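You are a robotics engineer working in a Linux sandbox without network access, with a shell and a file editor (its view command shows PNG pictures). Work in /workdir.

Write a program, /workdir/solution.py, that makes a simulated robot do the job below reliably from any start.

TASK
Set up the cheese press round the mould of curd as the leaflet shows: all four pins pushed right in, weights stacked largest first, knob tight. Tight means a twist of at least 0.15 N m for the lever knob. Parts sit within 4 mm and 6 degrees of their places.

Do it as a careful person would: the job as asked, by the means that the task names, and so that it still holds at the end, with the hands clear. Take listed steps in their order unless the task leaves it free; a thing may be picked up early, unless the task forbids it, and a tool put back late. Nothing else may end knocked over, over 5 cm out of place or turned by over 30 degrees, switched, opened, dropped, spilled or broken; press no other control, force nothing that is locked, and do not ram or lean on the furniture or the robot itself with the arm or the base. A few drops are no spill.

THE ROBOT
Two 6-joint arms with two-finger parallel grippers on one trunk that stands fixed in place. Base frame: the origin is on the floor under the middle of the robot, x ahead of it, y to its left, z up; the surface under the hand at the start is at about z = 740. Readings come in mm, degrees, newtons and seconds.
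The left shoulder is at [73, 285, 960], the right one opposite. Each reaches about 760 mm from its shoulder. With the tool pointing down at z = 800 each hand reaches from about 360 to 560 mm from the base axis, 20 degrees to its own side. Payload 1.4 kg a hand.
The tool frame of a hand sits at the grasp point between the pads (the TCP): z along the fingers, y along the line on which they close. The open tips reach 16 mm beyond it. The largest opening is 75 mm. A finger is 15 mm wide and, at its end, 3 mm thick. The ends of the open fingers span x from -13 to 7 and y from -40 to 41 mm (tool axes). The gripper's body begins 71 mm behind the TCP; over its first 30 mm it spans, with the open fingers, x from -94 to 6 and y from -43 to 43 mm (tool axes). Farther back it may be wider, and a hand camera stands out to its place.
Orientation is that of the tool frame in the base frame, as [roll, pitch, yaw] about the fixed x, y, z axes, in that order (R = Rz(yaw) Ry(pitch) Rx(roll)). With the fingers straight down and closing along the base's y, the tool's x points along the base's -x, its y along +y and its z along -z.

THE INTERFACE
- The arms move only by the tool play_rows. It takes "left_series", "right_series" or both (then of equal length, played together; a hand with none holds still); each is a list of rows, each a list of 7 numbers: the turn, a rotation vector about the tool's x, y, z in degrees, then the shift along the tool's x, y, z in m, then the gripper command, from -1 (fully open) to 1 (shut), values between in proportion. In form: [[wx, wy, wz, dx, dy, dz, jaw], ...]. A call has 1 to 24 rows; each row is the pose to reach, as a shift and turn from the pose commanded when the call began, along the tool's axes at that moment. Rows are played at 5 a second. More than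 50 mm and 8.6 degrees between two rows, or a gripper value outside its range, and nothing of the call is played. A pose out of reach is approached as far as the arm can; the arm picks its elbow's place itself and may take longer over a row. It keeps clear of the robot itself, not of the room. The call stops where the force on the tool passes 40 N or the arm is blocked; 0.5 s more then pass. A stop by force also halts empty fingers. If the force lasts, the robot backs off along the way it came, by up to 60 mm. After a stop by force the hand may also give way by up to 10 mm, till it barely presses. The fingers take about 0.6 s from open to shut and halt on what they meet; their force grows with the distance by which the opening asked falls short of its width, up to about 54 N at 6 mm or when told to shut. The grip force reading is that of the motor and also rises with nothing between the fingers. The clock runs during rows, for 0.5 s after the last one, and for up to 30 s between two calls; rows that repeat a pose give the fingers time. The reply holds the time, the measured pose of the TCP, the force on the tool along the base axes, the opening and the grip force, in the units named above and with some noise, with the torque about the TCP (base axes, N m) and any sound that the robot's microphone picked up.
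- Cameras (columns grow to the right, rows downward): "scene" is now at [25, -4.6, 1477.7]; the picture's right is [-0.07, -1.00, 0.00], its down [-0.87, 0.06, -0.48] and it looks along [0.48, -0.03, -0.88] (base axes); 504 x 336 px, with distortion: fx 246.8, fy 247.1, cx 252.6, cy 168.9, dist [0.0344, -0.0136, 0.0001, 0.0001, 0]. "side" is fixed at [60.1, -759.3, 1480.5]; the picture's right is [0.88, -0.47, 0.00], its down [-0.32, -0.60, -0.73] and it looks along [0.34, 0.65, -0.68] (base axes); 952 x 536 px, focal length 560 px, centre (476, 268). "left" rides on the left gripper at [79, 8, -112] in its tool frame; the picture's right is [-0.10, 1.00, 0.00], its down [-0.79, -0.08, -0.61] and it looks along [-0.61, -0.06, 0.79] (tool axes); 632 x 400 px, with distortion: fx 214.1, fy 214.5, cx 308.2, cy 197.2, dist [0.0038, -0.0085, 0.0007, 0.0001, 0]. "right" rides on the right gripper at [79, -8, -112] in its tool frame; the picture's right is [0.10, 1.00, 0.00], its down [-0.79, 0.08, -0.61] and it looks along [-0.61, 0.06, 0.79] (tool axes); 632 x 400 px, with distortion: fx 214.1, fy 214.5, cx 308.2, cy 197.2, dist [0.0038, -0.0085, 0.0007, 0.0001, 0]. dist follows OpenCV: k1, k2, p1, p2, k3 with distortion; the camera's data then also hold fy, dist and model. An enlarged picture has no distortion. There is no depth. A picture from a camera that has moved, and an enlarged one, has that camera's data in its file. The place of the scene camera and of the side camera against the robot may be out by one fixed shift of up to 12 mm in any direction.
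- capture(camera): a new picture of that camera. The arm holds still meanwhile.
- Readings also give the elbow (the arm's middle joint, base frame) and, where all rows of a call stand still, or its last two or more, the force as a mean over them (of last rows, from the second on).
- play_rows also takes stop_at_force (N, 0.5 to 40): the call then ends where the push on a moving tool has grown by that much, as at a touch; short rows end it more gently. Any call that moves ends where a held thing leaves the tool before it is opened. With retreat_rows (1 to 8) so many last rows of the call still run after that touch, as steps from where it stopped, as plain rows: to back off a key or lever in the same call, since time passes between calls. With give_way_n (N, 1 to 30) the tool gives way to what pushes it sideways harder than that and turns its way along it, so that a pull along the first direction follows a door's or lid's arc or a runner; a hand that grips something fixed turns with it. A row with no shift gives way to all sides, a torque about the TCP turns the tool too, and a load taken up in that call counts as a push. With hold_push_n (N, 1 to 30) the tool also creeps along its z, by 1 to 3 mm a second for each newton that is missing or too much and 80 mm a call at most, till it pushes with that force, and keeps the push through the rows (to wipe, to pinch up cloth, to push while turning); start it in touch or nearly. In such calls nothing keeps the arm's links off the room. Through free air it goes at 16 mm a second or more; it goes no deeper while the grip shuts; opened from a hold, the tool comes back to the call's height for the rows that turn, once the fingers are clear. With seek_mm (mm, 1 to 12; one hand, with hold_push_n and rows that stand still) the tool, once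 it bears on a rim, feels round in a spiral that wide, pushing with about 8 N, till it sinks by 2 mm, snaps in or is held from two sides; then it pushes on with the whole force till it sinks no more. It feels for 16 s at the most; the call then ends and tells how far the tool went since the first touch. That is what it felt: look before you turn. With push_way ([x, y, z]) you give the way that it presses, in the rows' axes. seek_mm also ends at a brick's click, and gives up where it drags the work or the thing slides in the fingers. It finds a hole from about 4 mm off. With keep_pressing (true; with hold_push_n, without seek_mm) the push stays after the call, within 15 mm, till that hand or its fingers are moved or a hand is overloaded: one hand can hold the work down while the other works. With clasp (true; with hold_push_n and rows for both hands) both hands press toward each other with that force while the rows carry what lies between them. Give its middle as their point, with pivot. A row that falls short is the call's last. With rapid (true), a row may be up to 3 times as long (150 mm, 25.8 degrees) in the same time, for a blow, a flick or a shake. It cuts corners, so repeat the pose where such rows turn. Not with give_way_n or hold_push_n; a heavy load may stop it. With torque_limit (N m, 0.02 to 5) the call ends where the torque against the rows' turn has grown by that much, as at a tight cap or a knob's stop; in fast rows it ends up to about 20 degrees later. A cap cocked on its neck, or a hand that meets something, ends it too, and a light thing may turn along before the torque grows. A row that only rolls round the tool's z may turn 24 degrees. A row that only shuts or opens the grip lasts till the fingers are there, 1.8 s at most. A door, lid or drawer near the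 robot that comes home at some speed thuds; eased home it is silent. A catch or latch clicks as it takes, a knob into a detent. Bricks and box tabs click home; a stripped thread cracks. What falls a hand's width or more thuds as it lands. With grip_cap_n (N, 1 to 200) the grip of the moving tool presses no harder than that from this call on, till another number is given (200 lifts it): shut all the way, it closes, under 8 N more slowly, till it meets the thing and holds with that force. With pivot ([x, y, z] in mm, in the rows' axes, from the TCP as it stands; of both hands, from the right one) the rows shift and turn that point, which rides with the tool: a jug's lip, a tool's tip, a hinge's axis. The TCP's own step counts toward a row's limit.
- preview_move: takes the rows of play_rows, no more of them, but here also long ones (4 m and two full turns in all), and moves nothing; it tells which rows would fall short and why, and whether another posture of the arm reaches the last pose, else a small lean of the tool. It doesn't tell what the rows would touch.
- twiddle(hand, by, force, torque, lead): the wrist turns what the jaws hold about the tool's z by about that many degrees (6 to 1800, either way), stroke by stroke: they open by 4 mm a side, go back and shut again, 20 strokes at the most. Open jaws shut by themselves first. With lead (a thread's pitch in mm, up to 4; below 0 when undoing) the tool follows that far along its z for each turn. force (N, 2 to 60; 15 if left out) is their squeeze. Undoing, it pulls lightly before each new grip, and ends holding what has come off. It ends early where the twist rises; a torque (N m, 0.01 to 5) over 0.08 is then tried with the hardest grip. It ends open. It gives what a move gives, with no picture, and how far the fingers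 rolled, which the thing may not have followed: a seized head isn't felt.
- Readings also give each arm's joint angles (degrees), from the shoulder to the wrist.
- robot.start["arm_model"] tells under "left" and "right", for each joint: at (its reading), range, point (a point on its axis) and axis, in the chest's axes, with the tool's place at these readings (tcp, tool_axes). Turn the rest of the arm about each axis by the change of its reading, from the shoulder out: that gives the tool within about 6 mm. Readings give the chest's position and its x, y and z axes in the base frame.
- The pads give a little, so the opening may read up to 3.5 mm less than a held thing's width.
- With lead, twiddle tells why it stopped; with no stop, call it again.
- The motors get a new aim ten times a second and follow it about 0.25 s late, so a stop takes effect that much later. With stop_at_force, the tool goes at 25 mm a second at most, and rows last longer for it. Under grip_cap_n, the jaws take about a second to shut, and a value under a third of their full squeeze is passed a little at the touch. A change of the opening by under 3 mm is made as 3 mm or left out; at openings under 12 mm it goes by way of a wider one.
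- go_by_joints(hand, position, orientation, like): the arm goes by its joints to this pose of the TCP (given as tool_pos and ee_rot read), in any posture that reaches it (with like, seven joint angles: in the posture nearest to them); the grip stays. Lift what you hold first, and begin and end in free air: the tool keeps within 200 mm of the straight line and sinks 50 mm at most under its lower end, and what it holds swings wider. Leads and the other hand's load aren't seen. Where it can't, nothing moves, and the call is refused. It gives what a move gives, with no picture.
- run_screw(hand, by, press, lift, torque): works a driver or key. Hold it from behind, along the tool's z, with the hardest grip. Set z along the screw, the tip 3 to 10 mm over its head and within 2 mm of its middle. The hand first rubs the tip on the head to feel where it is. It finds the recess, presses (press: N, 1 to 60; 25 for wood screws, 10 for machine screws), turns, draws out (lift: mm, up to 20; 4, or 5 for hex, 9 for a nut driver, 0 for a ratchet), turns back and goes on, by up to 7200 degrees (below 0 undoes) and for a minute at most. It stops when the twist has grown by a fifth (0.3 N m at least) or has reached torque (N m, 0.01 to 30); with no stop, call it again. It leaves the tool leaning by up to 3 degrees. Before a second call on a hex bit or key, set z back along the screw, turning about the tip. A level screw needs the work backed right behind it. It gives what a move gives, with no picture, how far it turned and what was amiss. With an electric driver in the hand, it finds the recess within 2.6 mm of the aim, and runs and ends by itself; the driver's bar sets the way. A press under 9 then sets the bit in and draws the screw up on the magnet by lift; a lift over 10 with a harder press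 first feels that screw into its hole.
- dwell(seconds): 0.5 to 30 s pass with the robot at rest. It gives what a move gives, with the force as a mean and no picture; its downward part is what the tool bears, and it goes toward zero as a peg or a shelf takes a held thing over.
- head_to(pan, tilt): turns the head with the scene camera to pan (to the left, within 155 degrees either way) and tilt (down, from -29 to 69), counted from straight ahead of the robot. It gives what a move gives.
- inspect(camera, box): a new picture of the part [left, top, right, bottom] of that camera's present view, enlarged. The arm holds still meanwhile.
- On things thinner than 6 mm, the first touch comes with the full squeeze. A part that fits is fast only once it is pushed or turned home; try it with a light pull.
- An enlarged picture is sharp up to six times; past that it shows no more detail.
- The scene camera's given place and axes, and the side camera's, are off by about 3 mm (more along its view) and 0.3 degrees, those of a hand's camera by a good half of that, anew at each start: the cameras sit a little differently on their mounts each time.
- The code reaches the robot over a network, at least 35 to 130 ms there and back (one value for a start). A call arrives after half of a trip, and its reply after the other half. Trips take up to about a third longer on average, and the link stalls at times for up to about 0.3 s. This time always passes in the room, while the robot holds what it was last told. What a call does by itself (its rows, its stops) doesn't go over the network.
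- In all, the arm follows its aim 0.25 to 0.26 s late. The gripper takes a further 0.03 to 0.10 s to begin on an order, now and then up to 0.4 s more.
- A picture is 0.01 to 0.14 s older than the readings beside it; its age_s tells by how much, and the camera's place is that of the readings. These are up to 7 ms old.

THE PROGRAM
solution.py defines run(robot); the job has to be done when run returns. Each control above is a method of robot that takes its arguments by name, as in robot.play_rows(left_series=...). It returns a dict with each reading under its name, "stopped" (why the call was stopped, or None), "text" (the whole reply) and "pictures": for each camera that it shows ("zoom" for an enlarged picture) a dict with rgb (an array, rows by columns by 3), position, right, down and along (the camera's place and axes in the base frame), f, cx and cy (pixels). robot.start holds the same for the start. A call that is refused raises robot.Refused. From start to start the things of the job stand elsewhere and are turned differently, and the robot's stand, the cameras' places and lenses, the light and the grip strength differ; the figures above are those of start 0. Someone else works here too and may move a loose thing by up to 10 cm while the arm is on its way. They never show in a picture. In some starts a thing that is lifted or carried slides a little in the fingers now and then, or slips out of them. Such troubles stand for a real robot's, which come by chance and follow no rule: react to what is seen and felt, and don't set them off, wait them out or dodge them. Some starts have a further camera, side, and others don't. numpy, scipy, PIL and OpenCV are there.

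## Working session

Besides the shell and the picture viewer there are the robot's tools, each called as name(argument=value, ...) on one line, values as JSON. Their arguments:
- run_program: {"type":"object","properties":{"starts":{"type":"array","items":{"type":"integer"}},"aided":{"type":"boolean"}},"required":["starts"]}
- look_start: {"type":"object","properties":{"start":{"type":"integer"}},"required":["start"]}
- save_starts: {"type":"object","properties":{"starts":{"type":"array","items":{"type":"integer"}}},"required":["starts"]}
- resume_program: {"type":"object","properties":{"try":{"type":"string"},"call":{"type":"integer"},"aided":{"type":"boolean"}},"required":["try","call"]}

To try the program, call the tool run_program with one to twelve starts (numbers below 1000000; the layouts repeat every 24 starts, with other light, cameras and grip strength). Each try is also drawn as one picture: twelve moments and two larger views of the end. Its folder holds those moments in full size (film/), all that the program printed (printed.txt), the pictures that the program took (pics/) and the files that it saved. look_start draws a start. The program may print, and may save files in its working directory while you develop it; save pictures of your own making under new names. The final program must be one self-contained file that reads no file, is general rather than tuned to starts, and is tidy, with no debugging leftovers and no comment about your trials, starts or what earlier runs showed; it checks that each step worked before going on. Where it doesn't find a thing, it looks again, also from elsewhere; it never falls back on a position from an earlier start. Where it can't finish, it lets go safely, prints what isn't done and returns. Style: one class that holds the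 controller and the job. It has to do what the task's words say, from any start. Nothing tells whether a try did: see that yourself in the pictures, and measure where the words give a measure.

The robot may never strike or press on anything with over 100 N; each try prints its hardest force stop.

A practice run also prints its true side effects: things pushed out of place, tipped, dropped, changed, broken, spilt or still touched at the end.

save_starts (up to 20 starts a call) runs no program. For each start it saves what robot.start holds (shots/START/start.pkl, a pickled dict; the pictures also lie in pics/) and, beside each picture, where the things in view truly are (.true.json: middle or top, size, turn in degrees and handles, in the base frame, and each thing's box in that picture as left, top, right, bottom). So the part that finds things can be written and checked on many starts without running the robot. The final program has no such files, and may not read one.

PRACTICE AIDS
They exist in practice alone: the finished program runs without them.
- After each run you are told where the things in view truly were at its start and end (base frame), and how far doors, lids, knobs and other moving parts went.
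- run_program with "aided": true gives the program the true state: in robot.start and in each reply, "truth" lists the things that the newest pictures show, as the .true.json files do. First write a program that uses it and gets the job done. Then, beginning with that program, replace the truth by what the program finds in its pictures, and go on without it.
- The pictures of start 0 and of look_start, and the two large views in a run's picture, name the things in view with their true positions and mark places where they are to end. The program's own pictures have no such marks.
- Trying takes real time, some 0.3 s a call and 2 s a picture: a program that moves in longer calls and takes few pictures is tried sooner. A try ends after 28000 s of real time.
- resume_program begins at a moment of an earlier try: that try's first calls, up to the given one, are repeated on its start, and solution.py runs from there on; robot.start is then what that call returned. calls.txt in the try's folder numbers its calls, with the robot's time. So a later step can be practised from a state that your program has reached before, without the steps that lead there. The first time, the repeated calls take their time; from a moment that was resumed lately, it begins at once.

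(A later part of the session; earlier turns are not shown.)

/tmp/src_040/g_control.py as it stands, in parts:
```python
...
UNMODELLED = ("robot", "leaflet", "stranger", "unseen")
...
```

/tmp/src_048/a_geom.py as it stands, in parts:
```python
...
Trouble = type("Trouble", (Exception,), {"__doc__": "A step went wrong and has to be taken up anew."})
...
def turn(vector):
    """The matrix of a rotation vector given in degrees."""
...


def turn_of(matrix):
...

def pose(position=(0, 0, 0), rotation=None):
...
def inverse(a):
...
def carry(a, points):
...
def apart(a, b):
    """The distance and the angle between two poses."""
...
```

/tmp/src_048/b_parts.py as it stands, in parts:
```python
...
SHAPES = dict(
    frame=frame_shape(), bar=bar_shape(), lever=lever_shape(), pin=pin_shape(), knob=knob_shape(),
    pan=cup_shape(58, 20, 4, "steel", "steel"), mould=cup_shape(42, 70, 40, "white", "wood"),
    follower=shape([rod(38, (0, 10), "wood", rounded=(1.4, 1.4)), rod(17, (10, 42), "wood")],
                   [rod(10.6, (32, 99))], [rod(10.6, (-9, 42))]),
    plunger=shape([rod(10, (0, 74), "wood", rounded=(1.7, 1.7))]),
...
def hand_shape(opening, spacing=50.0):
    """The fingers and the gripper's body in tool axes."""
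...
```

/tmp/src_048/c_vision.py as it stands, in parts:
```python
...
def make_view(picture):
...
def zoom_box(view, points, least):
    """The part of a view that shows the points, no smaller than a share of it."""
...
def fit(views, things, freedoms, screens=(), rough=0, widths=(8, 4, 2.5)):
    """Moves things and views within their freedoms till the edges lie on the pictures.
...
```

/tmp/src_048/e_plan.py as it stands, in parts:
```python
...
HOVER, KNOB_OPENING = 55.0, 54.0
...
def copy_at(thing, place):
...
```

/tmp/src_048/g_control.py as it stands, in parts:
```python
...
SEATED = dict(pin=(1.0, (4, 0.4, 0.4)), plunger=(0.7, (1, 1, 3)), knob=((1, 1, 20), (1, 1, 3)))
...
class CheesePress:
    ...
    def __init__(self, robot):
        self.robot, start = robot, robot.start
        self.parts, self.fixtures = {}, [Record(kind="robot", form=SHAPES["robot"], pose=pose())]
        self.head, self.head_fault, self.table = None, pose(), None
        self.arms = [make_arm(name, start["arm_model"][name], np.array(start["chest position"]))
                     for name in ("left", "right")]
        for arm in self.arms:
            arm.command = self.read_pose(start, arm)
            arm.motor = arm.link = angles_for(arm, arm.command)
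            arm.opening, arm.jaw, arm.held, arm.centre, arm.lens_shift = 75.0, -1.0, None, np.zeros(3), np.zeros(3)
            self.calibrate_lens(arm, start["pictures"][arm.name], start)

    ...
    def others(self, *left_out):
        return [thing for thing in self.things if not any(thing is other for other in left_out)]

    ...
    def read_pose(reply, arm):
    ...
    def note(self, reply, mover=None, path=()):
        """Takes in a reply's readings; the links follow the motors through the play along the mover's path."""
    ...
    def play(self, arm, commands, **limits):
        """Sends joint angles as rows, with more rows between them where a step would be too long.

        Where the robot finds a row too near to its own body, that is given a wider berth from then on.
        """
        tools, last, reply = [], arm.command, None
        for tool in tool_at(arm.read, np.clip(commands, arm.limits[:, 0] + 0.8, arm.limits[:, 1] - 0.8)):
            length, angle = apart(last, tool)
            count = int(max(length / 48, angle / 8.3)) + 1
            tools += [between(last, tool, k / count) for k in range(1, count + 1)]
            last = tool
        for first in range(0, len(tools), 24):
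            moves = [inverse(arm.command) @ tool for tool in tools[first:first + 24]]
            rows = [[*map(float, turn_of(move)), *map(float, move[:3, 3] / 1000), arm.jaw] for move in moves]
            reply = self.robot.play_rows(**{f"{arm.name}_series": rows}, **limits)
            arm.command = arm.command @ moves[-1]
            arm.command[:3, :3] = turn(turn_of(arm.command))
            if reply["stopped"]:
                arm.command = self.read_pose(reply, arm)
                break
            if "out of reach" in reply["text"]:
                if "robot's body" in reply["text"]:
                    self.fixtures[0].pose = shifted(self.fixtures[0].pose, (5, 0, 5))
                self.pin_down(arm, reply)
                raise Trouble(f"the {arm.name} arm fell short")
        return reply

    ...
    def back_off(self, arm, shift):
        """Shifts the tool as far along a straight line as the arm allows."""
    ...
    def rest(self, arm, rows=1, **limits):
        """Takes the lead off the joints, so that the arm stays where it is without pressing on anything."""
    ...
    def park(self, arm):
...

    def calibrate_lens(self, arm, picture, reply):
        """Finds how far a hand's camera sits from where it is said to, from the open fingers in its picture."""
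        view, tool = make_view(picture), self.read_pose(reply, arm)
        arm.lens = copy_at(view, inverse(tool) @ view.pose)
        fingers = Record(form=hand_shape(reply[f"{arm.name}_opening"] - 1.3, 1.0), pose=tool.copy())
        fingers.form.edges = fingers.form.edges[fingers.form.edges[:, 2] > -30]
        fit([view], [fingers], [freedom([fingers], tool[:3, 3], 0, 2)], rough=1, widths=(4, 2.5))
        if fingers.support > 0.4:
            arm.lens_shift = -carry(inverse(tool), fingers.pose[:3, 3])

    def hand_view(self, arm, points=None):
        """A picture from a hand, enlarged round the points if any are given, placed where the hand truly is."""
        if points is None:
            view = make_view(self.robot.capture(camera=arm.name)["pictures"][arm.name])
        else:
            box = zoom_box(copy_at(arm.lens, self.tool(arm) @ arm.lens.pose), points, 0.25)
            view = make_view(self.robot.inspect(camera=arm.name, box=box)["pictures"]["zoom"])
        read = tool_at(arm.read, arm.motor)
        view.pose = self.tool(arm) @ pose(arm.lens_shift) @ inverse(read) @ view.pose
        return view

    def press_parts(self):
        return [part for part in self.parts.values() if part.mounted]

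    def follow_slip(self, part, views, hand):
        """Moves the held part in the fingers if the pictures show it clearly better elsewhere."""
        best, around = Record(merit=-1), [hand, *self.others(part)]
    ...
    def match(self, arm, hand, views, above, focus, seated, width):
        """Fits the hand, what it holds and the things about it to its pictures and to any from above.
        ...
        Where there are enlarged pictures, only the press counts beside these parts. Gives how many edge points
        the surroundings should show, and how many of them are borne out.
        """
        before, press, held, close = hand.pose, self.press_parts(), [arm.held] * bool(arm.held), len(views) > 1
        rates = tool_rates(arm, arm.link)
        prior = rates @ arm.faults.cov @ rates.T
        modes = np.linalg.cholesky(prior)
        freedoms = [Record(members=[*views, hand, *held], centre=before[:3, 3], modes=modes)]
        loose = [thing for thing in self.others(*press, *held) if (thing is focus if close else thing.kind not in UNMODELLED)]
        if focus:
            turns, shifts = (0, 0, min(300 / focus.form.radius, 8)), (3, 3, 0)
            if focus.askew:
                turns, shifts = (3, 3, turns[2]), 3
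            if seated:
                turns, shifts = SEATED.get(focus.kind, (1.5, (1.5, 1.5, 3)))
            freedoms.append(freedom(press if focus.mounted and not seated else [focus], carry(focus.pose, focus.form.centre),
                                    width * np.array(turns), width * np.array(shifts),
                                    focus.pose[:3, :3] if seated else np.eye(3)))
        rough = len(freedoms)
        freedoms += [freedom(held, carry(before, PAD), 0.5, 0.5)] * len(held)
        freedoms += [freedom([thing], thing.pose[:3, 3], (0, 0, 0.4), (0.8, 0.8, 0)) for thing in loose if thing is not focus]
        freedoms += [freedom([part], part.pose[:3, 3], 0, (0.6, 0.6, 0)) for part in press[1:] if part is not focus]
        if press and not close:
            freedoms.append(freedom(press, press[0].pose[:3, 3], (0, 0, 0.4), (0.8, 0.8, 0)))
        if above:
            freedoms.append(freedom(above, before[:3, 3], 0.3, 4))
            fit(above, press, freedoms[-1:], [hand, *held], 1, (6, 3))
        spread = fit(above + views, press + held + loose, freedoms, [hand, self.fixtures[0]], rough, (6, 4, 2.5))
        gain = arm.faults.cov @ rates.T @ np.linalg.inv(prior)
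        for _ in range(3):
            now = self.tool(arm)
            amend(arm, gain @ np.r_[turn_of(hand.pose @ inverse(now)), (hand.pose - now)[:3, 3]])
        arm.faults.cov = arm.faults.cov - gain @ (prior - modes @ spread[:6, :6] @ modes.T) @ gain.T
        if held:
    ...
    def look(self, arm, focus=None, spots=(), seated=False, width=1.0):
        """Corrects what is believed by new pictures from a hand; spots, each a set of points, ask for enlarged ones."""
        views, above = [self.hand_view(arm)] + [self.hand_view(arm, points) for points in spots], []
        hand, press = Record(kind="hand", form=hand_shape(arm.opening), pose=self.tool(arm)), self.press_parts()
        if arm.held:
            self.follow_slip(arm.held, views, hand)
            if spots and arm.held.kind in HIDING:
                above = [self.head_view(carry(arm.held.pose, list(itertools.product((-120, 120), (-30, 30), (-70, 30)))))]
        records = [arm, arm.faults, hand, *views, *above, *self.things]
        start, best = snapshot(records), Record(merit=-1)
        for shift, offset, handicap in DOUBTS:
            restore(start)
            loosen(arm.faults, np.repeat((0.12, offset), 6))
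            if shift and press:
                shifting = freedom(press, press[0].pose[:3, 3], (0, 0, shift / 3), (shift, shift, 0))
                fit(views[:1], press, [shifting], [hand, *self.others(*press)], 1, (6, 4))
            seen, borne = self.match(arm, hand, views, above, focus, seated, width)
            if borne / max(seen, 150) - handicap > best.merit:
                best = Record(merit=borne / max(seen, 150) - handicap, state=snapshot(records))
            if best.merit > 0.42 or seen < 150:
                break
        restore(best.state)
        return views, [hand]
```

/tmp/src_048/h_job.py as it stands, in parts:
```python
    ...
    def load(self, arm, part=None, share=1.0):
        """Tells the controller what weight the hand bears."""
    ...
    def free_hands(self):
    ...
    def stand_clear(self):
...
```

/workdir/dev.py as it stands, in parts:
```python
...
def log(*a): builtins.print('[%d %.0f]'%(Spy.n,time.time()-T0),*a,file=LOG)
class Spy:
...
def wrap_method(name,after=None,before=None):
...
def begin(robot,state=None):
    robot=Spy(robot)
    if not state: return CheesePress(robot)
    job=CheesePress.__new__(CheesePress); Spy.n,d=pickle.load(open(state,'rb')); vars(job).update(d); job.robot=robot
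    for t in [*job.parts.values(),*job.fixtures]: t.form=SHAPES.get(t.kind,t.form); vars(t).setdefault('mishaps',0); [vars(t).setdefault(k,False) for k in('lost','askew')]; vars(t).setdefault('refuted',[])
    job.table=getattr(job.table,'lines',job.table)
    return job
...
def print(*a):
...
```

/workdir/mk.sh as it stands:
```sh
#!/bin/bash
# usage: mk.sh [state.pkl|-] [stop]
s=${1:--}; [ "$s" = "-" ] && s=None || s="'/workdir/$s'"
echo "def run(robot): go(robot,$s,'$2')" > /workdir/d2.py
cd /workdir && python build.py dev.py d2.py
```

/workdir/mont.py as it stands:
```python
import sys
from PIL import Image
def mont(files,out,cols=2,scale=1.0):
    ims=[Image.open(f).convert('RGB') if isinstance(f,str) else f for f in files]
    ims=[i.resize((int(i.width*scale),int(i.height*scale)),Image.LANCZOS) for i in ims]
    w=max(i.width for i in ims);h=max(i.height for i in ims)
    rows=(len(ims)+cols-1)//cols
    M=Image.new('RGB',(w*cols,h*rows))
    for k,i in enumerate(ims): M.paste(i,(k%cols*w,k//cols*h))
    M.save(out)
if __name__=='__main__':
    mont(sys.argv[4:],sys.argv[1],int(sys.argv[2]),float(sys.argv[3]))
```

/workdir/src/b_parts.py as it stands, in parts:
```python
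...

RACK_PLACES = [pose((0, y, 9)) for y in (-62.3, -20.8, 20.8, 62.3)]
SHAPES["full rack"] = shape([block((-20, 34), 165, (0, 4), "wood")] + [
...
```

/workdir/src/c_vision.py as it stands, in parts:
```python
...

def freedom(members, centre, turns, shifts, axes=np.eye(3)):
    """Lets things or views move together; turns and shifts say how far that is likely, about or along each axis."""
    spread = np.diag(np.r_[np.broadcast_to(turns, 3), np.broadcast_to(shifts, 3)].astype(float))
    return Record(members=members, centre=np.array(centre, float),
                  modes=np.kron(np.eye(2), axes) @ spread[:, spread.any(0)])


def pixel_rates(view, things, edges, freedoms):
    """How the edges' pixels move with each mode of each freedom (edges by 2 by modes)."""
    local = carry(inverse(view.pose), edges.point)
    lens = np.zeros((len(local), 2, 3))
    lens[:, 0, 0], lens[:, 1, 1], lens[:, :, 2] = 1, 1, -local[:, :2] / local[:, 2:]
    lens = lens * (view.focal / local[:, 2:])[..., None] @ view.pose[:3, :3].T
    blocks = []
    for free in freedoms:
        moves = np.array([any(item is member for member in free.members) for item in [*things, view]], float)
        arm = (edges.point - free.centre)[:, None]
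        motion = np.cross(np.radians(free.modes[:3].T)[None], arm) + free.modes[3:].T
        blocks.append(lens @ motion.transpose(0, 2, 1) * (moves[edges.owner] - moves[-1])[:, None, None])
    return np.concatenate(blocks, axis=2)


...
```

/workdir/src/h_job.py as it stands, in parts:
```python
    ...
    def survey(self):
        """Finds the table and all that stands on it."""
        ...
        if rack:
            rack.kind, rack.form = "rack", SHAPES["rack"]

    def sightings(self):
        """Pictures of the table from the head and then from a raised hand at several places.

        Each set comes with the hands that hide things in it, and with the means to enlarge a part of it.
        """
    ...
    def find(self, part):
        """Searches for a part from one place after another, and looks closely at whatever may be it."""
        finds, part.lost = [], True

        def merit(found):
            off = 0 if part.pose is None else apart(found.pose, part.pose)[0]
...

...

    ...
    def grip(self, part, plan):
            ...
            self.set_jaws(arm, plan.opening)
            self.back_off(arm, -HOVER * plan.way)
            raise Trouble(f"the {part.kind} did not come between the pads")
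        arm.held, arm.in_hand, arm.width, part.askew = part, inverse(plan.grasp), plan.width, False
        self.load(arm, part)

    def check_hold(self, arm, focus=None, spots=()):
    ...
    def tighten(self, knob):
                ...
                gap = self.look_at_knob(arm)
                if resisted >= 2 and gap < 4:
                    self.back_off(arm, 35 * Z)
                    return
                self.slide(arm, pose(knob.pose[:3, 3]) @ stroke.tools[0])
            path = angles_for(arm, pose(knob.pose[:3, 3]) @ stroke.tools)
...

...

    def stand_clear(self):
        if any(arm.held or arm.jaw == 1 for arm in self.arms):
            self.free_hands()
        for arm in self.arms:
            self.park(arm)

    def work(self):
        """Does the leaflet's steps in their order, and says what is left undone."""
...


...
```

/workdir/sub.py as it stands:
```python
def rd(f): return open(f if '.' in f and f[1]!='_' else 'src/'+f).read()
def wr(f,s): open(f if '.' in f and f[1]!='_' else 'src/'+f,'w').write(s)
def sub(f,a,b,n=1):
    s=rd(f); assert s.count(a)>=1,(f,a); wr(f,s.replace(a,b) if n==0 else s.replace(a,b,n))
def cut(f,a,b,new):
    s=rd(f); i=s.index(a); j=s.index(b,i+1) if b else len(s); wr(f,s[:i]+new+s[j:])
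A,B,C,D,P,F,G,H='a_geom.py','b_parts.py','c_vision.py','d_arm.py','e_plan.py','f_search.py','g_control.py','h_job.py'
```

View /workdir/v/a.png

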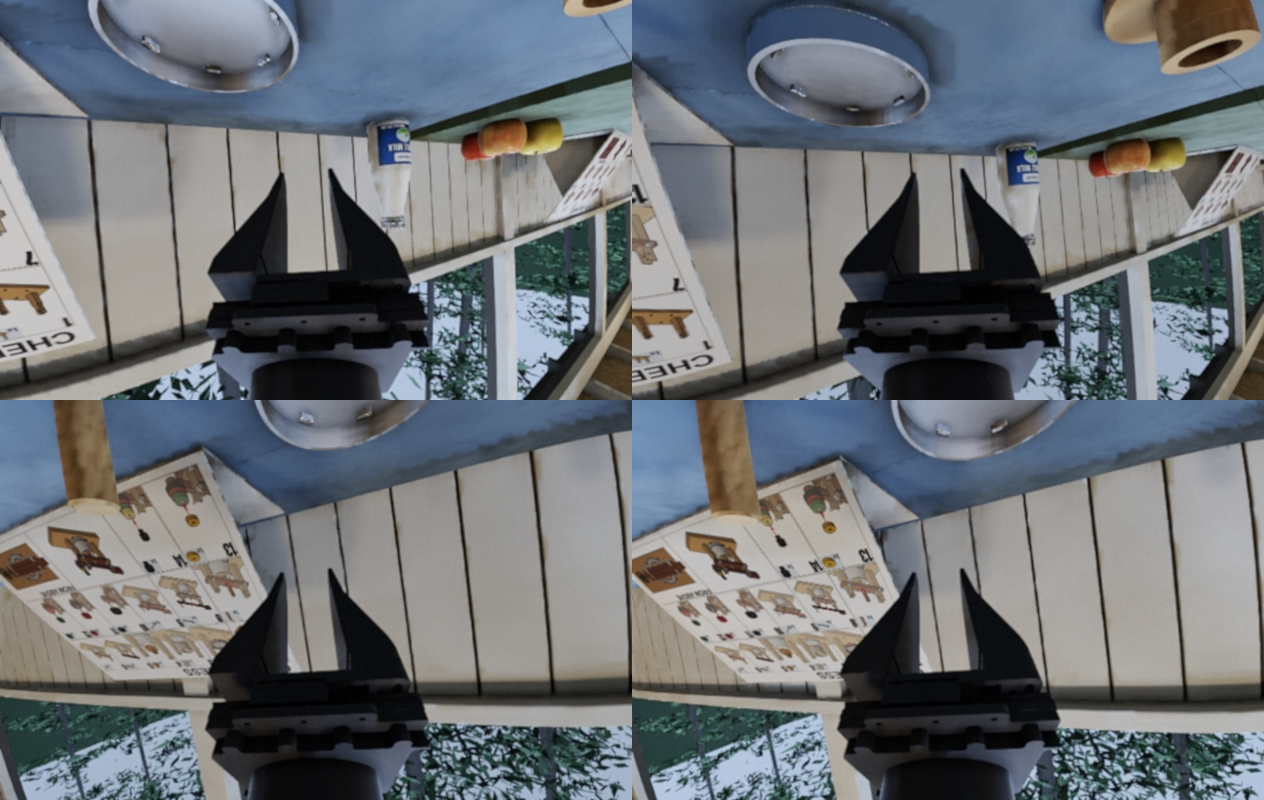

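```bash
cd /workdir && export OMP_NUM_THREADS=1; cat > t65.py <<'E'
from lib import *
import re
out=[]
for d in sorted(glob.glob('runs/048_*')):
    lines=open(d+'/log.txt').read().split('\n'); R={'l':[],'r':[]}
    for i,l in enumerate(lines):
        m=re.match(r'\[(\d+) \d+\] look (\w) hand \[(.*?)\] \[(.*?)\]',l)
        if m:
            L=pickle.load(open(d+'/L%04d.pkl'%int(m[1]),'rb'))
            R[m[2]].append((int(m[1]),inverse(L['hand'])@L['views'][0].pose,np.linalg.norm(np.array(m[3].split(),float)),L['link'][2],'travel' in lines[i-1] or 'travel' in lines[i-2] and 'RELOOK' in lines[i-1],bool(L['held'])))
    for s in R.values():
        if not s: continue
        med=pose(np.median([r[1][:3,3] for r in s],0),s[0][1][:3,:3]); med[:3,:3]=turn(np.median([turn_of(r[1]@inverse(med)) for r in s],0))@med[:3,:3]
        for r in s:
            a=apart(r[1],med); out.append((*a,*r[2:]))
            if a[0]>2.5: print(d[5:],r[0],np.array(out[-1]))
out=np.array(out); pickle.dump(out,open('/tmp/sw.pkl','wb'))
for t in (0,1):
    x=out[out[:,4]==t]; print(t,len(x)); print(np.percentile(x[:,:3],[50,75,90,97,99,100],axis=0))
for lo,hi in ((0,.15),(.15,.3),(.3,.6),(.6,1.2),(1.2,2.5),(2.5,99)):
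    x=out[(out[:,0]>=lo)&(out[:,0]<hi)&(out[:,4]==1)]; print(lo,hi,len(x),np.percentile(x[:,2],[50,90]) if len(x) else '', np.median(x[:,3]) if len(x) else '')
E
time python t65.py
```

```text
048_start149 286 [  2.75   0.19   2.52 124.88   1.     1.  ]
048_start150 19 [ 2.75  0.19  8.99 74.97  1.    1.  ]
048_start150 121 [ 2.69  0.16  4.18 75.96  1.    0.  ]
048_start150 123 [ 3.58  0.28  1.58 78.77  0.    0.  ]
048_start150 127 [ 3.22  0.19  2.89 77.28  0.    1.  ]
048_start150 213 [  2.62   0.25   2.34 131.79   1.     1.  ]
048_start150 328 [  2.76   0.16   1.39 131.71   1.     1.  ]
048_start150 591 [ 2.89  0.45  3.88 77.74  0.    0.  ]
048_start153 19 [ 2.52  0.1   0.   94.82  1.    1.  ]
048_start153 117 [ 2.62  0.05  0.92 99.42  0.    0.  ]
048_start153 121 [ 2.72  0.08  0.   97.48  0.    1.  ]
048_start164 28 [ 5.84  1.09  4.77 25.98  0.    0.  ]
048_start164 41 [ 3.88  0.78  6.57 20.49  0.    0.  ]
048_start164 418 [ 4.43  0.98  3.95 18.37  0.    0.  ]
0 948
[[ 0.65  0.07  1.32]
 [ 1.02  0.1   1.89]
 [ 1.51  0.15  2.63]
 [ 1.99  0.36  3.55]
 [ 2.41  0.44  5.08]
 [ 5.84  1.09 25.69]]
1 501
[[ 0.7   0.09  1.8 ]
 [ 1.09  0.13  3.08]
 [ 1.63  0.18  4.95]
 [ 2.12  0.25  8.66]
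 [ 2.52  0.3  11.69]
 [ 2.76  0.36 28.73]]
0 0.15 13 [1.62 4.95] 80.75770554317967
0.15 0.3 49 [1.64 4.2 ] 84.80985808300147
0.3 0.6 140 [1.84 3.87] 79.40610776041254
0.6 1.2 194 [1.71 5.  ] 79.87705041646517
1.2 2.5 99 [2.24 5.66] 92.45405834724832
2.5 99 6 [2.43 6.58] 109.84768185062924
real	0m3.075s
user	0m1.310s
sys	0m0.941s
```

```bash
cd /workdir && export OMP_NUM_THREADS=1; cat runs/048_start164/pics/024_left.json | head -40; python - <<'E'
from lib import *
import re
d='runs/048_start150'
for l in open(d+'/log.txt'):
    m=re.match(r'\[(\d+) \d+\] look (l) hand \[(.*?)\] \[(.*?)\]',l)
    if m and int(m[1])<200:
        L=pickle.load(open(d+'/L%04d.pkl'%int(m[1]),'rb'))
        print(m[1],[carry(inverse(L['hand']),v.pose[:3,3]) for v in L['views']],L['link'].round())
E
```

```text
{"position": [299.9, 539.2, 878.0], "right": [-0.3976, 0.9171, 0.0294], "down": [0.5699, 0.2217, 0.7913], "along": [0.7191, 0.3313, -0.6108], "f": 214.1, "cx": 308.2, "cy": 197.2, "fy": 214.5, "dist": [0.0038, -0.0085, 0.0007, 0.0001, 0], "model": "radial", "age_s": 0.134}44 [array([  76.43,    4.37, -111.08])] [-37.  30.  81.  27. -30.  28.]
46 [array([  76.62,    4.21, -111.23])] [-39.  35.  76.  24. -29.  26.]
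53 [array([  76.49,    4.42, -111.46])] [-43.  28.  84.  19. -16.  13.]
55 [array([  76.31,    5.15, -110.6 ])] [ -2.  51.  57.  38.   8. -15.]
58 [array([  76.12,    5.28, -110.53])] [ -3.  54.  58.  32.   8. -13.]
62 [array([  76.39,    5.57, -110.53])] [ -2.  53.  55.  39.   8. -11.]
64 [array([  75.96,    4.97, -110.19])] [-40.  53.  51.  45.  20. -31.]
67 [array([  76.62,    5.22, -110.48]), array([  76.63,    5.32, -110.49])] [-39.  54.  53.  42.  18. -30.]
75 [array([  76.54,    5.11, -110.5 ])] [-40.  53.  51.  45.  18. -31.]
77 [array([  76.25,    5.26, -110.51])] [ -7.  14. 111.  17. -15.  18.]
79 [array([  76.91,    5.03, -110.73])] [ -7.  19. 113.  11. -15.  19.]
83 [array([  76.63,    4.87, -111.04])] [ -7.  14. 110.  18. -16.  19.]
85 [array([  76.98,    5.29, -110.58])] [-41.  50.  47.  46.  18. -22.]
88 [array([  76.61,    5.46, -110.71]), array([  76.67,    5.46, -110.63])] [-40.  52.  49.  43.  18. -24.]
96 [array([  76.46,    5.  , -110.95])] [-40.  52.  46.  46.  18. -24.]
98 [array([  76.05,    5.27, -110.39])] [ 7. 34. 92.  9.  4. -6.]
100 [array([  76.12,    5.35, -110.58])] [ 7. 39. 92.  5.  5. -5.]
104 [array([  76.26,    5.4 , -110.39])] [ 7. 34. 91.  9.  5. -5.]
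106 [array([  76.9 ,    4.22, -110.82])] [-39.  44.  52.  38.  -7.   7.]
109 [array([  76.71,    4.69, -111.15]), array([  76.84,    4.75, -111.13])] [-38.  46.  55.  34.  -8.   7.]
117 [array([  76.66,    4.62, -110.71])] [-38.  45.  54.  35.  -8.   7.]
174 [array([  76.68,    4.94, -110.84])] [-51.  20. 115.   5.  12. -16.]
177 [array([  76.24,    5.06, -111.01])] [-50.  24. 118.  -1.  12. -15.]
181 [array([  76.23,    4.8 , -110.77])] [-51.  18. 117.   6.  12. -16.]
183 [array([  76.55,    4.2 , -111.32])] [-21.  36.  65.  41. -29.  33.]
186 [array([  76.85,    4.35, -110.79]), array([  76.85,    4.35, -110.79])] [-21.  39.  62.  41. -30.  34.]
```

```bash
cd /workdir && export OMP_NUM_THREADS=1; cat runs/048_start164/pics/035_left.json; echo; cat runs/048_start164/pics/036_zoom.json; echo; cat > t66.py <<'E'
from jl import *
import re
for d in sorted(glob.glob('runs/048_*'))[:12]:
    R={'l':[],'r':[]}
    for l in open(d+'/log.txt'):
        m=re.match(r'\[(\d+) \d+\] look (\w) hand',l)
        if m:
            L=pickle.load(open(d+'/L%04d.pkl'%int(m[1]),'rb')); R[m[2]].append((inverse(L['hand'])@L['views'][0].pose,L['hand']))
    for k,s in R.items():
        if len(s)<10: continue
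        A=np.vstack([np.c_[np.eye(3),h[:3,:3].T] for _,h in s]); y=np.concatenate([r[:3,3] for r,_ in s])
        x=np.linalg.lstsq(A,y,rcond=None)[0]
        y2=np.concatenate([turn_of(r@inverse(s[0][0])) for r,_ in s]); x2=np.linalg.lstsq(A,y2,rcond=None)[0]
        print(d[-3:],k,len(s),x,'res %.2f of %.2f'%((y-A@x).std(),y.reshape(-1,3).std(0).mean()),x2[3:],'res %.2f of %.2f'%((y2-A@x2).std(),y2.reshape(-1,3).std(0).mean()))
E
python t66.py
```

```text
{"position": [556.4, 462.5, 840.7], "right": [-0.4229, 0.899, 0.1135], "down": [0.1638, -0.0473, 0.9853], "along": [0.8912, 0.4354, -0.1271], "f": 214.1, "cx": 308.2, "cy": 197.2, "fy": 214.5, "dist": [0.0038, -0.0085, 0.0007, 0.0001, 0], "model": "radial", "age_s": 0.124}
{"position": [556.4, 462.5, 840.7], "right": [-0.4229, 0.899, 0.1135], "down": [0.1638, -0.0473, 0.9853], "along": [0.8912, 0.4354, -0.1272], "f": 841.0, "cx": 613.1, "cy": 576.9, "age_s": 0.117}
144 l 30 [  80.06    7.87 -111.81    0.43   -0.79   -0.22] res 0.22 of 0.43 [0.02 0.06 0.01] res 0.04 of 0.05
144 r 94 [  76.24   -5.72 -110.98   -1.12   -0.76   -0.68] res 0.21 of 0.49 [0.   0.05 0.03] res 0.07 of 0.07
145 l 41 [  78.77    7.39 -113.39    0.36    0.92   -0.2 ] res 0.18 of 0.32 [ 0.03 -0.1  -0.03] res 0.04 of 0.05
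145 r 84 [  83.07   -7.73 -112.01    1.68   -0.22   -0.76] res 0.17 of 0.70 [-0.01 -0.09 -0.03] res 0.04 of 0.06
146 l 49 [  79.1     7.4  -113.06   -0.23   -0.66   -0.33] res 0.19 of 0.30 [ 0.11 -0.03 -0.01] res 0.04 of 0.05
146 r 91 [  78.47   -8.46 -115.14   -1.13    0.2    -0.59] res 0.18 of 0.47 [ 0.09 -0.02  0.02] res 0.05 of 0.07
147 l 24 [  81.07    8.11 -114.      0.98   -0.24   -0.53] res 0.15 of 0.33 [-0.01 -0.11 -0.05] res 0.04 of 0.05
147 r 92 [  80.84   -6.99 -112.02   -0.18   -1.62   -0.52] res 0.21 of 0.66 [-0.04 -0.12 -0.01] res 0.07 of 0.08
148 l 38 [  78.35    9.18 -113.07   -0.66   -0.13   -0.65] res 0.20 of 0.32 [-0.   -0.05  0.08] res 0.04 of 0.05
148 r 32 [  78.85   -9.11 -113.11   -0.48    1.16   -0.63] res 0.15 of 0.50 [ 0.   -0.04  0.01] res 0.04 of 0.04
149 l 39 [  78.82    6.42 -111.36    0.15    0.99   -0.19] res 0.19 of 0.44 [-0.08  0.02 -0.02] res 0.04 of 0.05
149 r 79 [  81.29   -8.03 -113.04    1.76    0.     -0.89] res 0.22 of 0.67 [-0.11  0.01  0.02] res 0.07 of 0.08
150 l 45 [  76.27    4.22 -110.03   -0.36    0.99    0.37] res 0.20 of 0.42 [0.06 0.03 0.1 ] res 0.05 of 0.06
150 r 81 [  83.11   -8.33 -115.63    1.69    0.8    -0.93] res 0.25 of 0.81 [0.07 0.03 0.08] res 0.07 of 0.08
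151 l 98 [  82.45    5.4  -114.32    0.5     0.61   -0.23] res 0.21 of 0.36 [-0.01  0.02 -0.05] res 0.06 of 0.06
151 r 28 [  78.78   -8.09 -110.86    1.36   -0.41   -0.55] res 0.19 of 0.51 [-0.03  0.02 -0.06] res 0.03 of 0.04
152 l 85 [  80.39    7.25 -112.37   -0.03   -0.74    0.03] res 0.23 of 0.36 [-0.03  0.02  0.12] res 0.07 of 0.07
152 r 41 [  76.83   -8.36 -114.13   -1.2    -0.14   -0.44] res 0.19 of 0.44 [-0.03 -0.   -0.  ] res 0.04 of 0.04
153 l 33 [  78.32    6.16 -112.85   -0.59    0.47   -0.3 ] res 0.21 of 0.30 [-0.01  0.03 -0.01] res 0.05 of 0.05
153 r 87 [  82.75   -9.84 -111.96    0.72    1.22   -0.56] res 0.21 of 0.65 [0.   0.02 0.05] res 0.07 of 0.07
154 l 102 [  83.02    8.11 -112.23   -0.87   -0.55    0.11] res 0.29 of 0.51 [-0.09 -0.02  0.07] res 0.09 of 0.10
154 r 20 [  76.72   -9.   -113.65   -1.22    1.4    -0.79] res 0.21 of 0.40 [-0.09 -0.05  0.08] res 0.04 of 0.05
164 l 132 [  81.69    9.75 -112.13   -0.26   -0.85    0.62] res 0.48 of 0.53 [-0.05  0.03  0.03] res 0.10 of 0.10
```

```bash
cd /workdir && export OMP_NUM_THREADS=1; python - <<'E'
from sub import *
sub(B,'RACK_PLACES = [pose((0, y, 9))','RACK_PLACES = [pose((-1, y, 9))')
sub(C,'''def freedom(members,''','''def among(thing, things):
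    return any(thing is other for other in things)


def freedom(members,''')
sub(C,'[any(item is member for member in free.members) for item in [*things, view]]','[among(item, free.members) for item in [*things, view]]')
sub(G,'''        self.head, self.head_fault, self.table = None, pose(), None
''','''        self.head, self.head_fault, self.table = None, pose(), None
        self.rack = []  # the pins' rest, and the pins that still lie in it
''')
sub(G,'''arm.held, arm.centre, arm.lens_shift = 75.0, -1.0, None, np.zeros(3), np.zeros(3)''','''arm.held, arm.centre = 75.0, -1.0, None, np.zeros(3)''')
sub(G,'if not any(thing is other for other in left_out)]','if not among(thing, left_out)]')
sub(G,'arm.limits[:, 0] + 0.8, arm.limits[:, 1] - 0.8','arm.limits[:, 0] + 2.2, arm.limits[:, 1] - 2.2')
cut(G,'    def calibrate_lens','    def press_parts','''    def calibrate_lens(self, arm, picture, reply):
        """Finds where a hand's camera truly sits on it, from the open fingers in its picture."""
        view, tool = make_view(picture), self.read_pose(reply, arm)
        fingers = Record(form=hand_shape(reply[f"{arm.name}_opening"] - 1.3, 1.0), pose=tool)
        fingers.form.edges = fingers.form.edges[fingers.form.edges[:, 2] > -30]
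        fit([view], [fingers], [freedom([fingers], tool[:3, 3], 0, 2)], rough=1, widths=(4, 2.5))
        arm.lens = copy_at(view, inverse(fingers.pose if fingers.support > 0.4 else tool) @ view.pose)

    def steady(self, arm):
        """Waits till an arm has come to rest."""
        for _ in range(6):
            before = self.tool(arm)
            self.note(self.robot.dwell(seconds=0.5))
            if apart(before, self.tool(arm))[0] < 0.6:
                break

    def hand_view(self, arm, points=None):
        """A picture from a hand, enlarged round the points if any are given, placed where the hand truly is."""
        lens = copy_at(arm.lens, self.tool(arm) @ arm.lens.pose)
        if points is None:
            picture = self.robot.capture(camera=arm.name)["pictures"][arm.name]
        else:
            picture = self.robot.inspect(camera=arm.name, box=zoom_box(lens, points, 0.25))["pictures"]["zoom"]
        return copy_at(make_view(picture), lens.pose)

''')
cut(G,'''        loose = [thing for thing in self.others(*press, *held) if''','''        rough = len(freedoms)''','''        bodies = [[thing] for thing in self.others(*press, *self.rack, *held) if thing.kind not in UNMODELLED] + [self.rack]
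        sought = [focus] if seated else next((body for body in [press, *bodies] if among(focus, body)), [])
        bodies = [body for body in bodies if body and (among(focus, body) or not close)]
        if sought:
            turns, shifts = (0, 0, min(300 / sought[0].form.radius, 8)), (3, 3, 0)
            if focus.askew:
                turns, shifts = (3, 3, turns[2]), 3
            if seated:
                turns, shifts = SEATED.get(focus.kind, (1.5, (1.5, 1.5, 3)))
            freedoms.append(freedom(sought, carry(focus.pose, focus.form.centre), width * np.array(turns),
                                    width * np.array(shifts), focus.pose[:3, :3] if seated else np.eye(3)))
''')
cut(G,'''        freedoms += [freedom([thing], thing.pose[:3, 3], (0, 0, 0.4)''','''        if above:''','''        freedoms += [freedom([part], part.pose[:3, 3], 0, (0.6, 0.6, 0)) for part in press[1:] if part is not focus]
        freedoms += [freedom(body, body[0].pose[:3, 3], (0, 0, 0.4), (0.8, 0.8, 0))
                     for body in bodies + [press] * bool(press and not close) if body is press or not among(focus, body)]
        loose = [thing for body in bodies for thing in body]
''')
sub(G,'''        views, above = [self.hand_view(arm)] + [''','''        self.steady(arm)
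        views, above = [self.hand_view(arm)] + [''')
sub(H,'''            rack.kind, rack.form = "rack", SHAPES["rack"]
''','''            rack.kind, rack.form = "rack", SHAPES["rack"]
        self.rack = [rack, *(part for part in self.parts.values() if part.kind == "pin")] if rack else []

    def unrack(self, part):
        self.rack = [thing for thing in self.rack if thing is not part]
''')
sub(H,'''        finds, part.lost = [], True
''','''        finds, part.lost = [], True
        self.unrack(part)
''')
sub(H,'''            self.back_off(arm, -HOVER * plan.way)
            raise Trouble(f"the {part.kind} did not come between the pads")
''','''            self.back_off(arm, -HOVER * plan.way)
            part.lost = part.mishaps > 0
            raise Trouble(f"the {part.kind} did not come between the pads")
        self.unrack(part)
''')
sub(H,'''                if resisted >= 2 and gap < 4:
                    self.back_off(arm, 35 * Z)
                    return
''','''                if resisted >= 2 and gap < 4:
                    return
''')
cut(H,'    def stand_clear','    def work','''    def stand_clear(self):
        self.free_hands()
        for arm in self.arms:
            self.park(arm)

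''')
sub('dev.py','''    job.table=getattr''','''    vars(job).setdefault('rack',[])
    for a in job.arms:
        if hasattr(a,'lens_shift'): a.lens.pose=pose(a.lens_shift)@a.lens.pose; del a.lens_shift
    job.table=getattr''')
s=rd('dev.py')+'''
wrap_method('steady',lambda s,r,b,arm:log('  steady %.2f %.2f'%apart(b[0],s.tool(arm)),'n',Spy.n-b[1],'elbow %.0f'%arm.motor[2]),lambda s,arm:(s.tool(arm),Spy.n))
'''
wr('dev.py',s)
E
sed -n '/def match/,/def look/p' src/g_control.py; cat fake.py | head -60; cat all.sh
```

```text
    def match(self, arm, hand, views, above, focus, seated, width):
        """Fits the hand, what it holds and the things about it to its pictures and to any from above.

        The part in focus is searched for more widely, and in all directions if it has just been seated.
        Where there are enlarged pictures, only the press counts beside these parts. Gives how many edge points
        the surroundings should show, and how many of them are borne out.
        """
        before, press, held, close = hand.pose, self.press_parts(), [arm.held] * bool(arm.held), len(views) > 1
        rates = tool_rates(arm, arm.link)
        prior = rates @ arm.faults.cov @ rates.T
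        modes = np.linalg.cholesky(prior)
        freedoms = [Record(members=[*views, hand, *held], centre=before[:3, 3], modes=modes)]
        bodies = [[thing] for thing in self.others(*press, *self.rack, *held) if thing.kind not in UNMODELLED] + [self.rack]
        sought = [focus] if seated else next((body for body in [press, *bodies] if among(focus, body)), [])
        bodies = [body for body in bodies if body and (among(focus, body) or not close)]
        if sought:
            turns, shifts = (0, 0, min(300 / sought[0].form.radius, 8)), (3, 3, 0)
            if focus.askew:
                turns, shifts = (3, 3, turns[2]), 3
            if seated:
                turns, shifts = SEATED.get(focus.kind, (1.5, (1.5, 1.5, 3)))
            freedoms.append(freedom(sought, carry(focus.pose, focus.form.centre), width * np.array(turns),
                                    width * np.array(shifts), focus.pose[:3, :3] if seated else np.eye(3)))
        rough = len(freedoms)
        freedoms += [freedom(held, carry(before, PAD), 0.5, 0.5)] * len(held)
        freedoms += [freedom([part], part.pose[:3, 3], 0, (0.6, 0.6, 0)) for part in press[1:] if part is not focus]
        freedoms += [freedom(body, body[0].pose[:3, 3], (0, 0, 0.4), (0.8, 0.8, 0))
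                     for body in bodies + [press] * bool(press and not close) if body is press or not among(focus, body)]
        loose = [thing for body in bodies for thing in body]
        if above:
            freedoms.append(freedom(above, before[:3, 3], 0.3, 4))
            fit(above, press, freedoms[-1:], [hand, *held], 1, (6, 3))
        spread = fit(above + views, press + held + loose, freedoms, [hand, self.fixtures[0]], rough, (6, 4, 2.5))
        gain = arm.faults.cov @ rates.T @ np.linalg.inv(prior)
        for _ in range(3):
            now = self.tool(arm)
            amend(arm, gain @ np.r_[turn_of(hand.pose @ inverse(now)), (hand.pose - now)[:3, 3]])
        arm.faults.cov = arm.faults.cov - gain @ (prior - modes @ spread[:6, :6] @ modes.T) @ gain.T
        if held:
            arm.in_hand = inverse(hand.pose) @ arm.held.pose
        around = press + [thing for thing in loose if thing is not focus]
        return sum(thing.seen for thing in around), sum(thing.seen * thing.support for thing in around)

    def look(self, arm, focus=None, spots=(), seated=False, width=1.0):
"""offline kinematic stand-in: python fake.py layout|state.pkl ..."""
import sys,time,traceback
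from lib import *
for _f in ('g_control','h_job'): pass
exec(open('src/g_control.py').read()+open('src/h_job.py').read())
st=pickle.load(open('shots/0/start.pkl','rb'))
class Fake(CheesePress):
    def __init__(s,arg):
        s.out=[]; s.rows=0
        if arg.endswith('.pkl'):
            vars(s).update(pickle.load(open(arg,'rb'))[1])
            for t in [*s.parts.values(),*s.fixtures]: t.form=SHAPES.get(t.kind,t.form); t.mishaps=0; t.lost=t.askew=False; t.refuted=[]
            s.table=getattr(s.table,'lines',s.table)
        else:
            s.parts,s.fixtures=true_world(int(arg)); fr=s.parts['frame'].pose[:3,3]
            s.fixtures.append(Record(kind='leaflet',form=SHAPES['leaflet'],pose=upright(fr+(225,0,0))))
            x0=s.parts['lever'].pose[0,3]-40; y=fr[1]+30
            s.table=ConvexHull(np.array([(x0,y-700),(898,y-700),(898,y+620),(x0,y+620)])).equations
            s.arms=[make_arm(h,st['arm_model'][h],np.array(st['chest position'])) for h in('left','right')]
            for arm in s.arms:
                arm.motor=arm.link=angles_for(arm,aim((60,arm.side*560,980),arm.side*90,10))
                arm.opening,arm.jaw,arm.held,arm.centre=75.,-1.,None,np.zeros(3)
        for arm in s.arms:
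            vars(arm).setdefault('read',Record(base=arm.base,links=arm.links,tip=arm.tip)); amend(arm,-arm.faults.mean+np.r_[np.zeros(15),float(os.environ.get('BX',0)),np.zeros(5)])
        b=float(os.environ.get('BERTH',0)); s.fixtures[0].pose=pose((b,0,b))
        if not arg.endswith('.pkl'):
            for k,p in enumerate(sorted([s.parts['pin%d'%k].pose for k in range(4)],key=lambda p:p[0,3])): s.parts['pin%d'%k].pose=p
    def drive(s,arm,path,*a,**k):
        if not np.isfinite(path).all(): raise Trouble('cant reach')
        lw=leeway(arm,path).min()
        if lw<2: s.out.append('[LIMIT %.0f %s]'%(lw,sys._getframe(2).f_code.co_name))
        arm.motor=arm.link=path[-1].copy(); s.rows+=len(path)+4
        if arm.jaw<1: arm.opening=(1-arm.jaw)*37.5
        if arm.held: arm.held.pose=s.tool(arm)@arm.in_hand
        return dict(stopped=None)
    def plunge(s,arm,shift): s.drive(arm,line(arm,s.tool(arm),shifted(s.tool(arm),shift),1.6))
    def look(s,arm,*a,**k):
        for t in s.things: t.support=1; t.seen=100
        return [],[]
    def grip(s,part,plan):
        s.out.append('%s:%s%d/%.1f'%(part.name[:4],plan.arm.name[0].upper(),round(tilt_of(part.pose@plan.grasp)),plan.cost)); s.w=plan.width
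        return super().grip(part,plan)
    def set_jaws(s,arm,o,*a,**k):
        super().set_jaws(arm,o,*a,**k)
        if o==0: arm.opening=s.w
    def lay(s,arm,goal,*a):
        s.out.append('>(%d,%d,%d)'%(*goal[:2,3],bearing(goal[:,0]))); return super().lay(arm,goal,*a)
    def find(s,part,*a):
        lean=angle_between(part.pose[:3,2],Z); s.out.append('lean%d'%lean)
        part.pose=upright((*part.pose[:2,3],740),bearing(part.pose[:,0]))@lying(part.kind,0 if lean<60 else 80)
    def haul(s,frame,plan):
        r=super().haul(frame,plan); s.out.append('>(%d,%d,%d)'%(*frame.pose[:2,3],bearing(frame.pose[:,0]))); return r
def main(arg):
    t0=time.time(); j=Fake(arg)
    try:
        if not j.parts['frame'].mounted: j.place_frame(j.parts['frame'])
        for n in ORDER:
            if not j.parts[n].mounted: j.mount(j.parts[n])
        s=best_stroke(j.arms,j.parts['knob'],j.others(j.parts['knob'])); j.out.append('stroke %s%d/%d'%(s.arm.name[0],len(s.tools),tilt_of(s.tools[0])) if s else 'NOSTROKE')
    except Trouble as t:
#!/bin/bash
export OMP_NUM_THREADS=1; cd /workdir
a=${@:-$(seq 0 23)}
echo $a | tr ' ' '\n' | xargs -P2 -n1 python fake.py 2>&1 | sed -E 's/(pan|moul|foll|bar|pin.|plun|leve|blac|red|gree|yell|knob):[LR]-?[0-9]+\/[0-2]\.[0-9] ([^>])/\2/g;s/(pan|moul|foll|bar|pin.|plun|leve|blac|red|gree|yell|knob):[LR]-?[0-9]+\/[0-2]\.[0-9] ([^>])/\2/g' | sort -n
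```

```bash
cd /workdir && export OMP_NUM_THREADS=1; python - <<'E'
from sub import *
sub(G,' if body is press or not among(focus, body)]',' if not among(focus, body)]')
sub('fake.py',"s.out=[]; s.rows=0","s.out=[]; s.rows=0; s.rack=[]")
E
python fake.py 3 | cut -c1-600; ./mk.sh - none
```

```text
3 bar:R20/4.1 >(420,-600,-150) fram:R50/2.3 >(459,-45,-119) pan:L30/1.1 moul:R35/1.1 foll:L30/1.1 bar:R35/2.4 pin0:R0/3.3 >(360,-240,-59) pin0:L35/1.4 pin1:R5/3.0 >(360,-240,-59) pin1:L35/1.3 plun:L35/1.2 leve:R30/3.9 pin2:R15/3.0 >(300,-240,-59) pin2:L30/1.4 pin3:R25/1.9 blac:R30/1.3 red:R30/1.5 gree:R30/1.6 yell:R30/1.6 knob:R30/1.1 stroke r16/40 | 11s cpu, 743s sim
2334 lines
```

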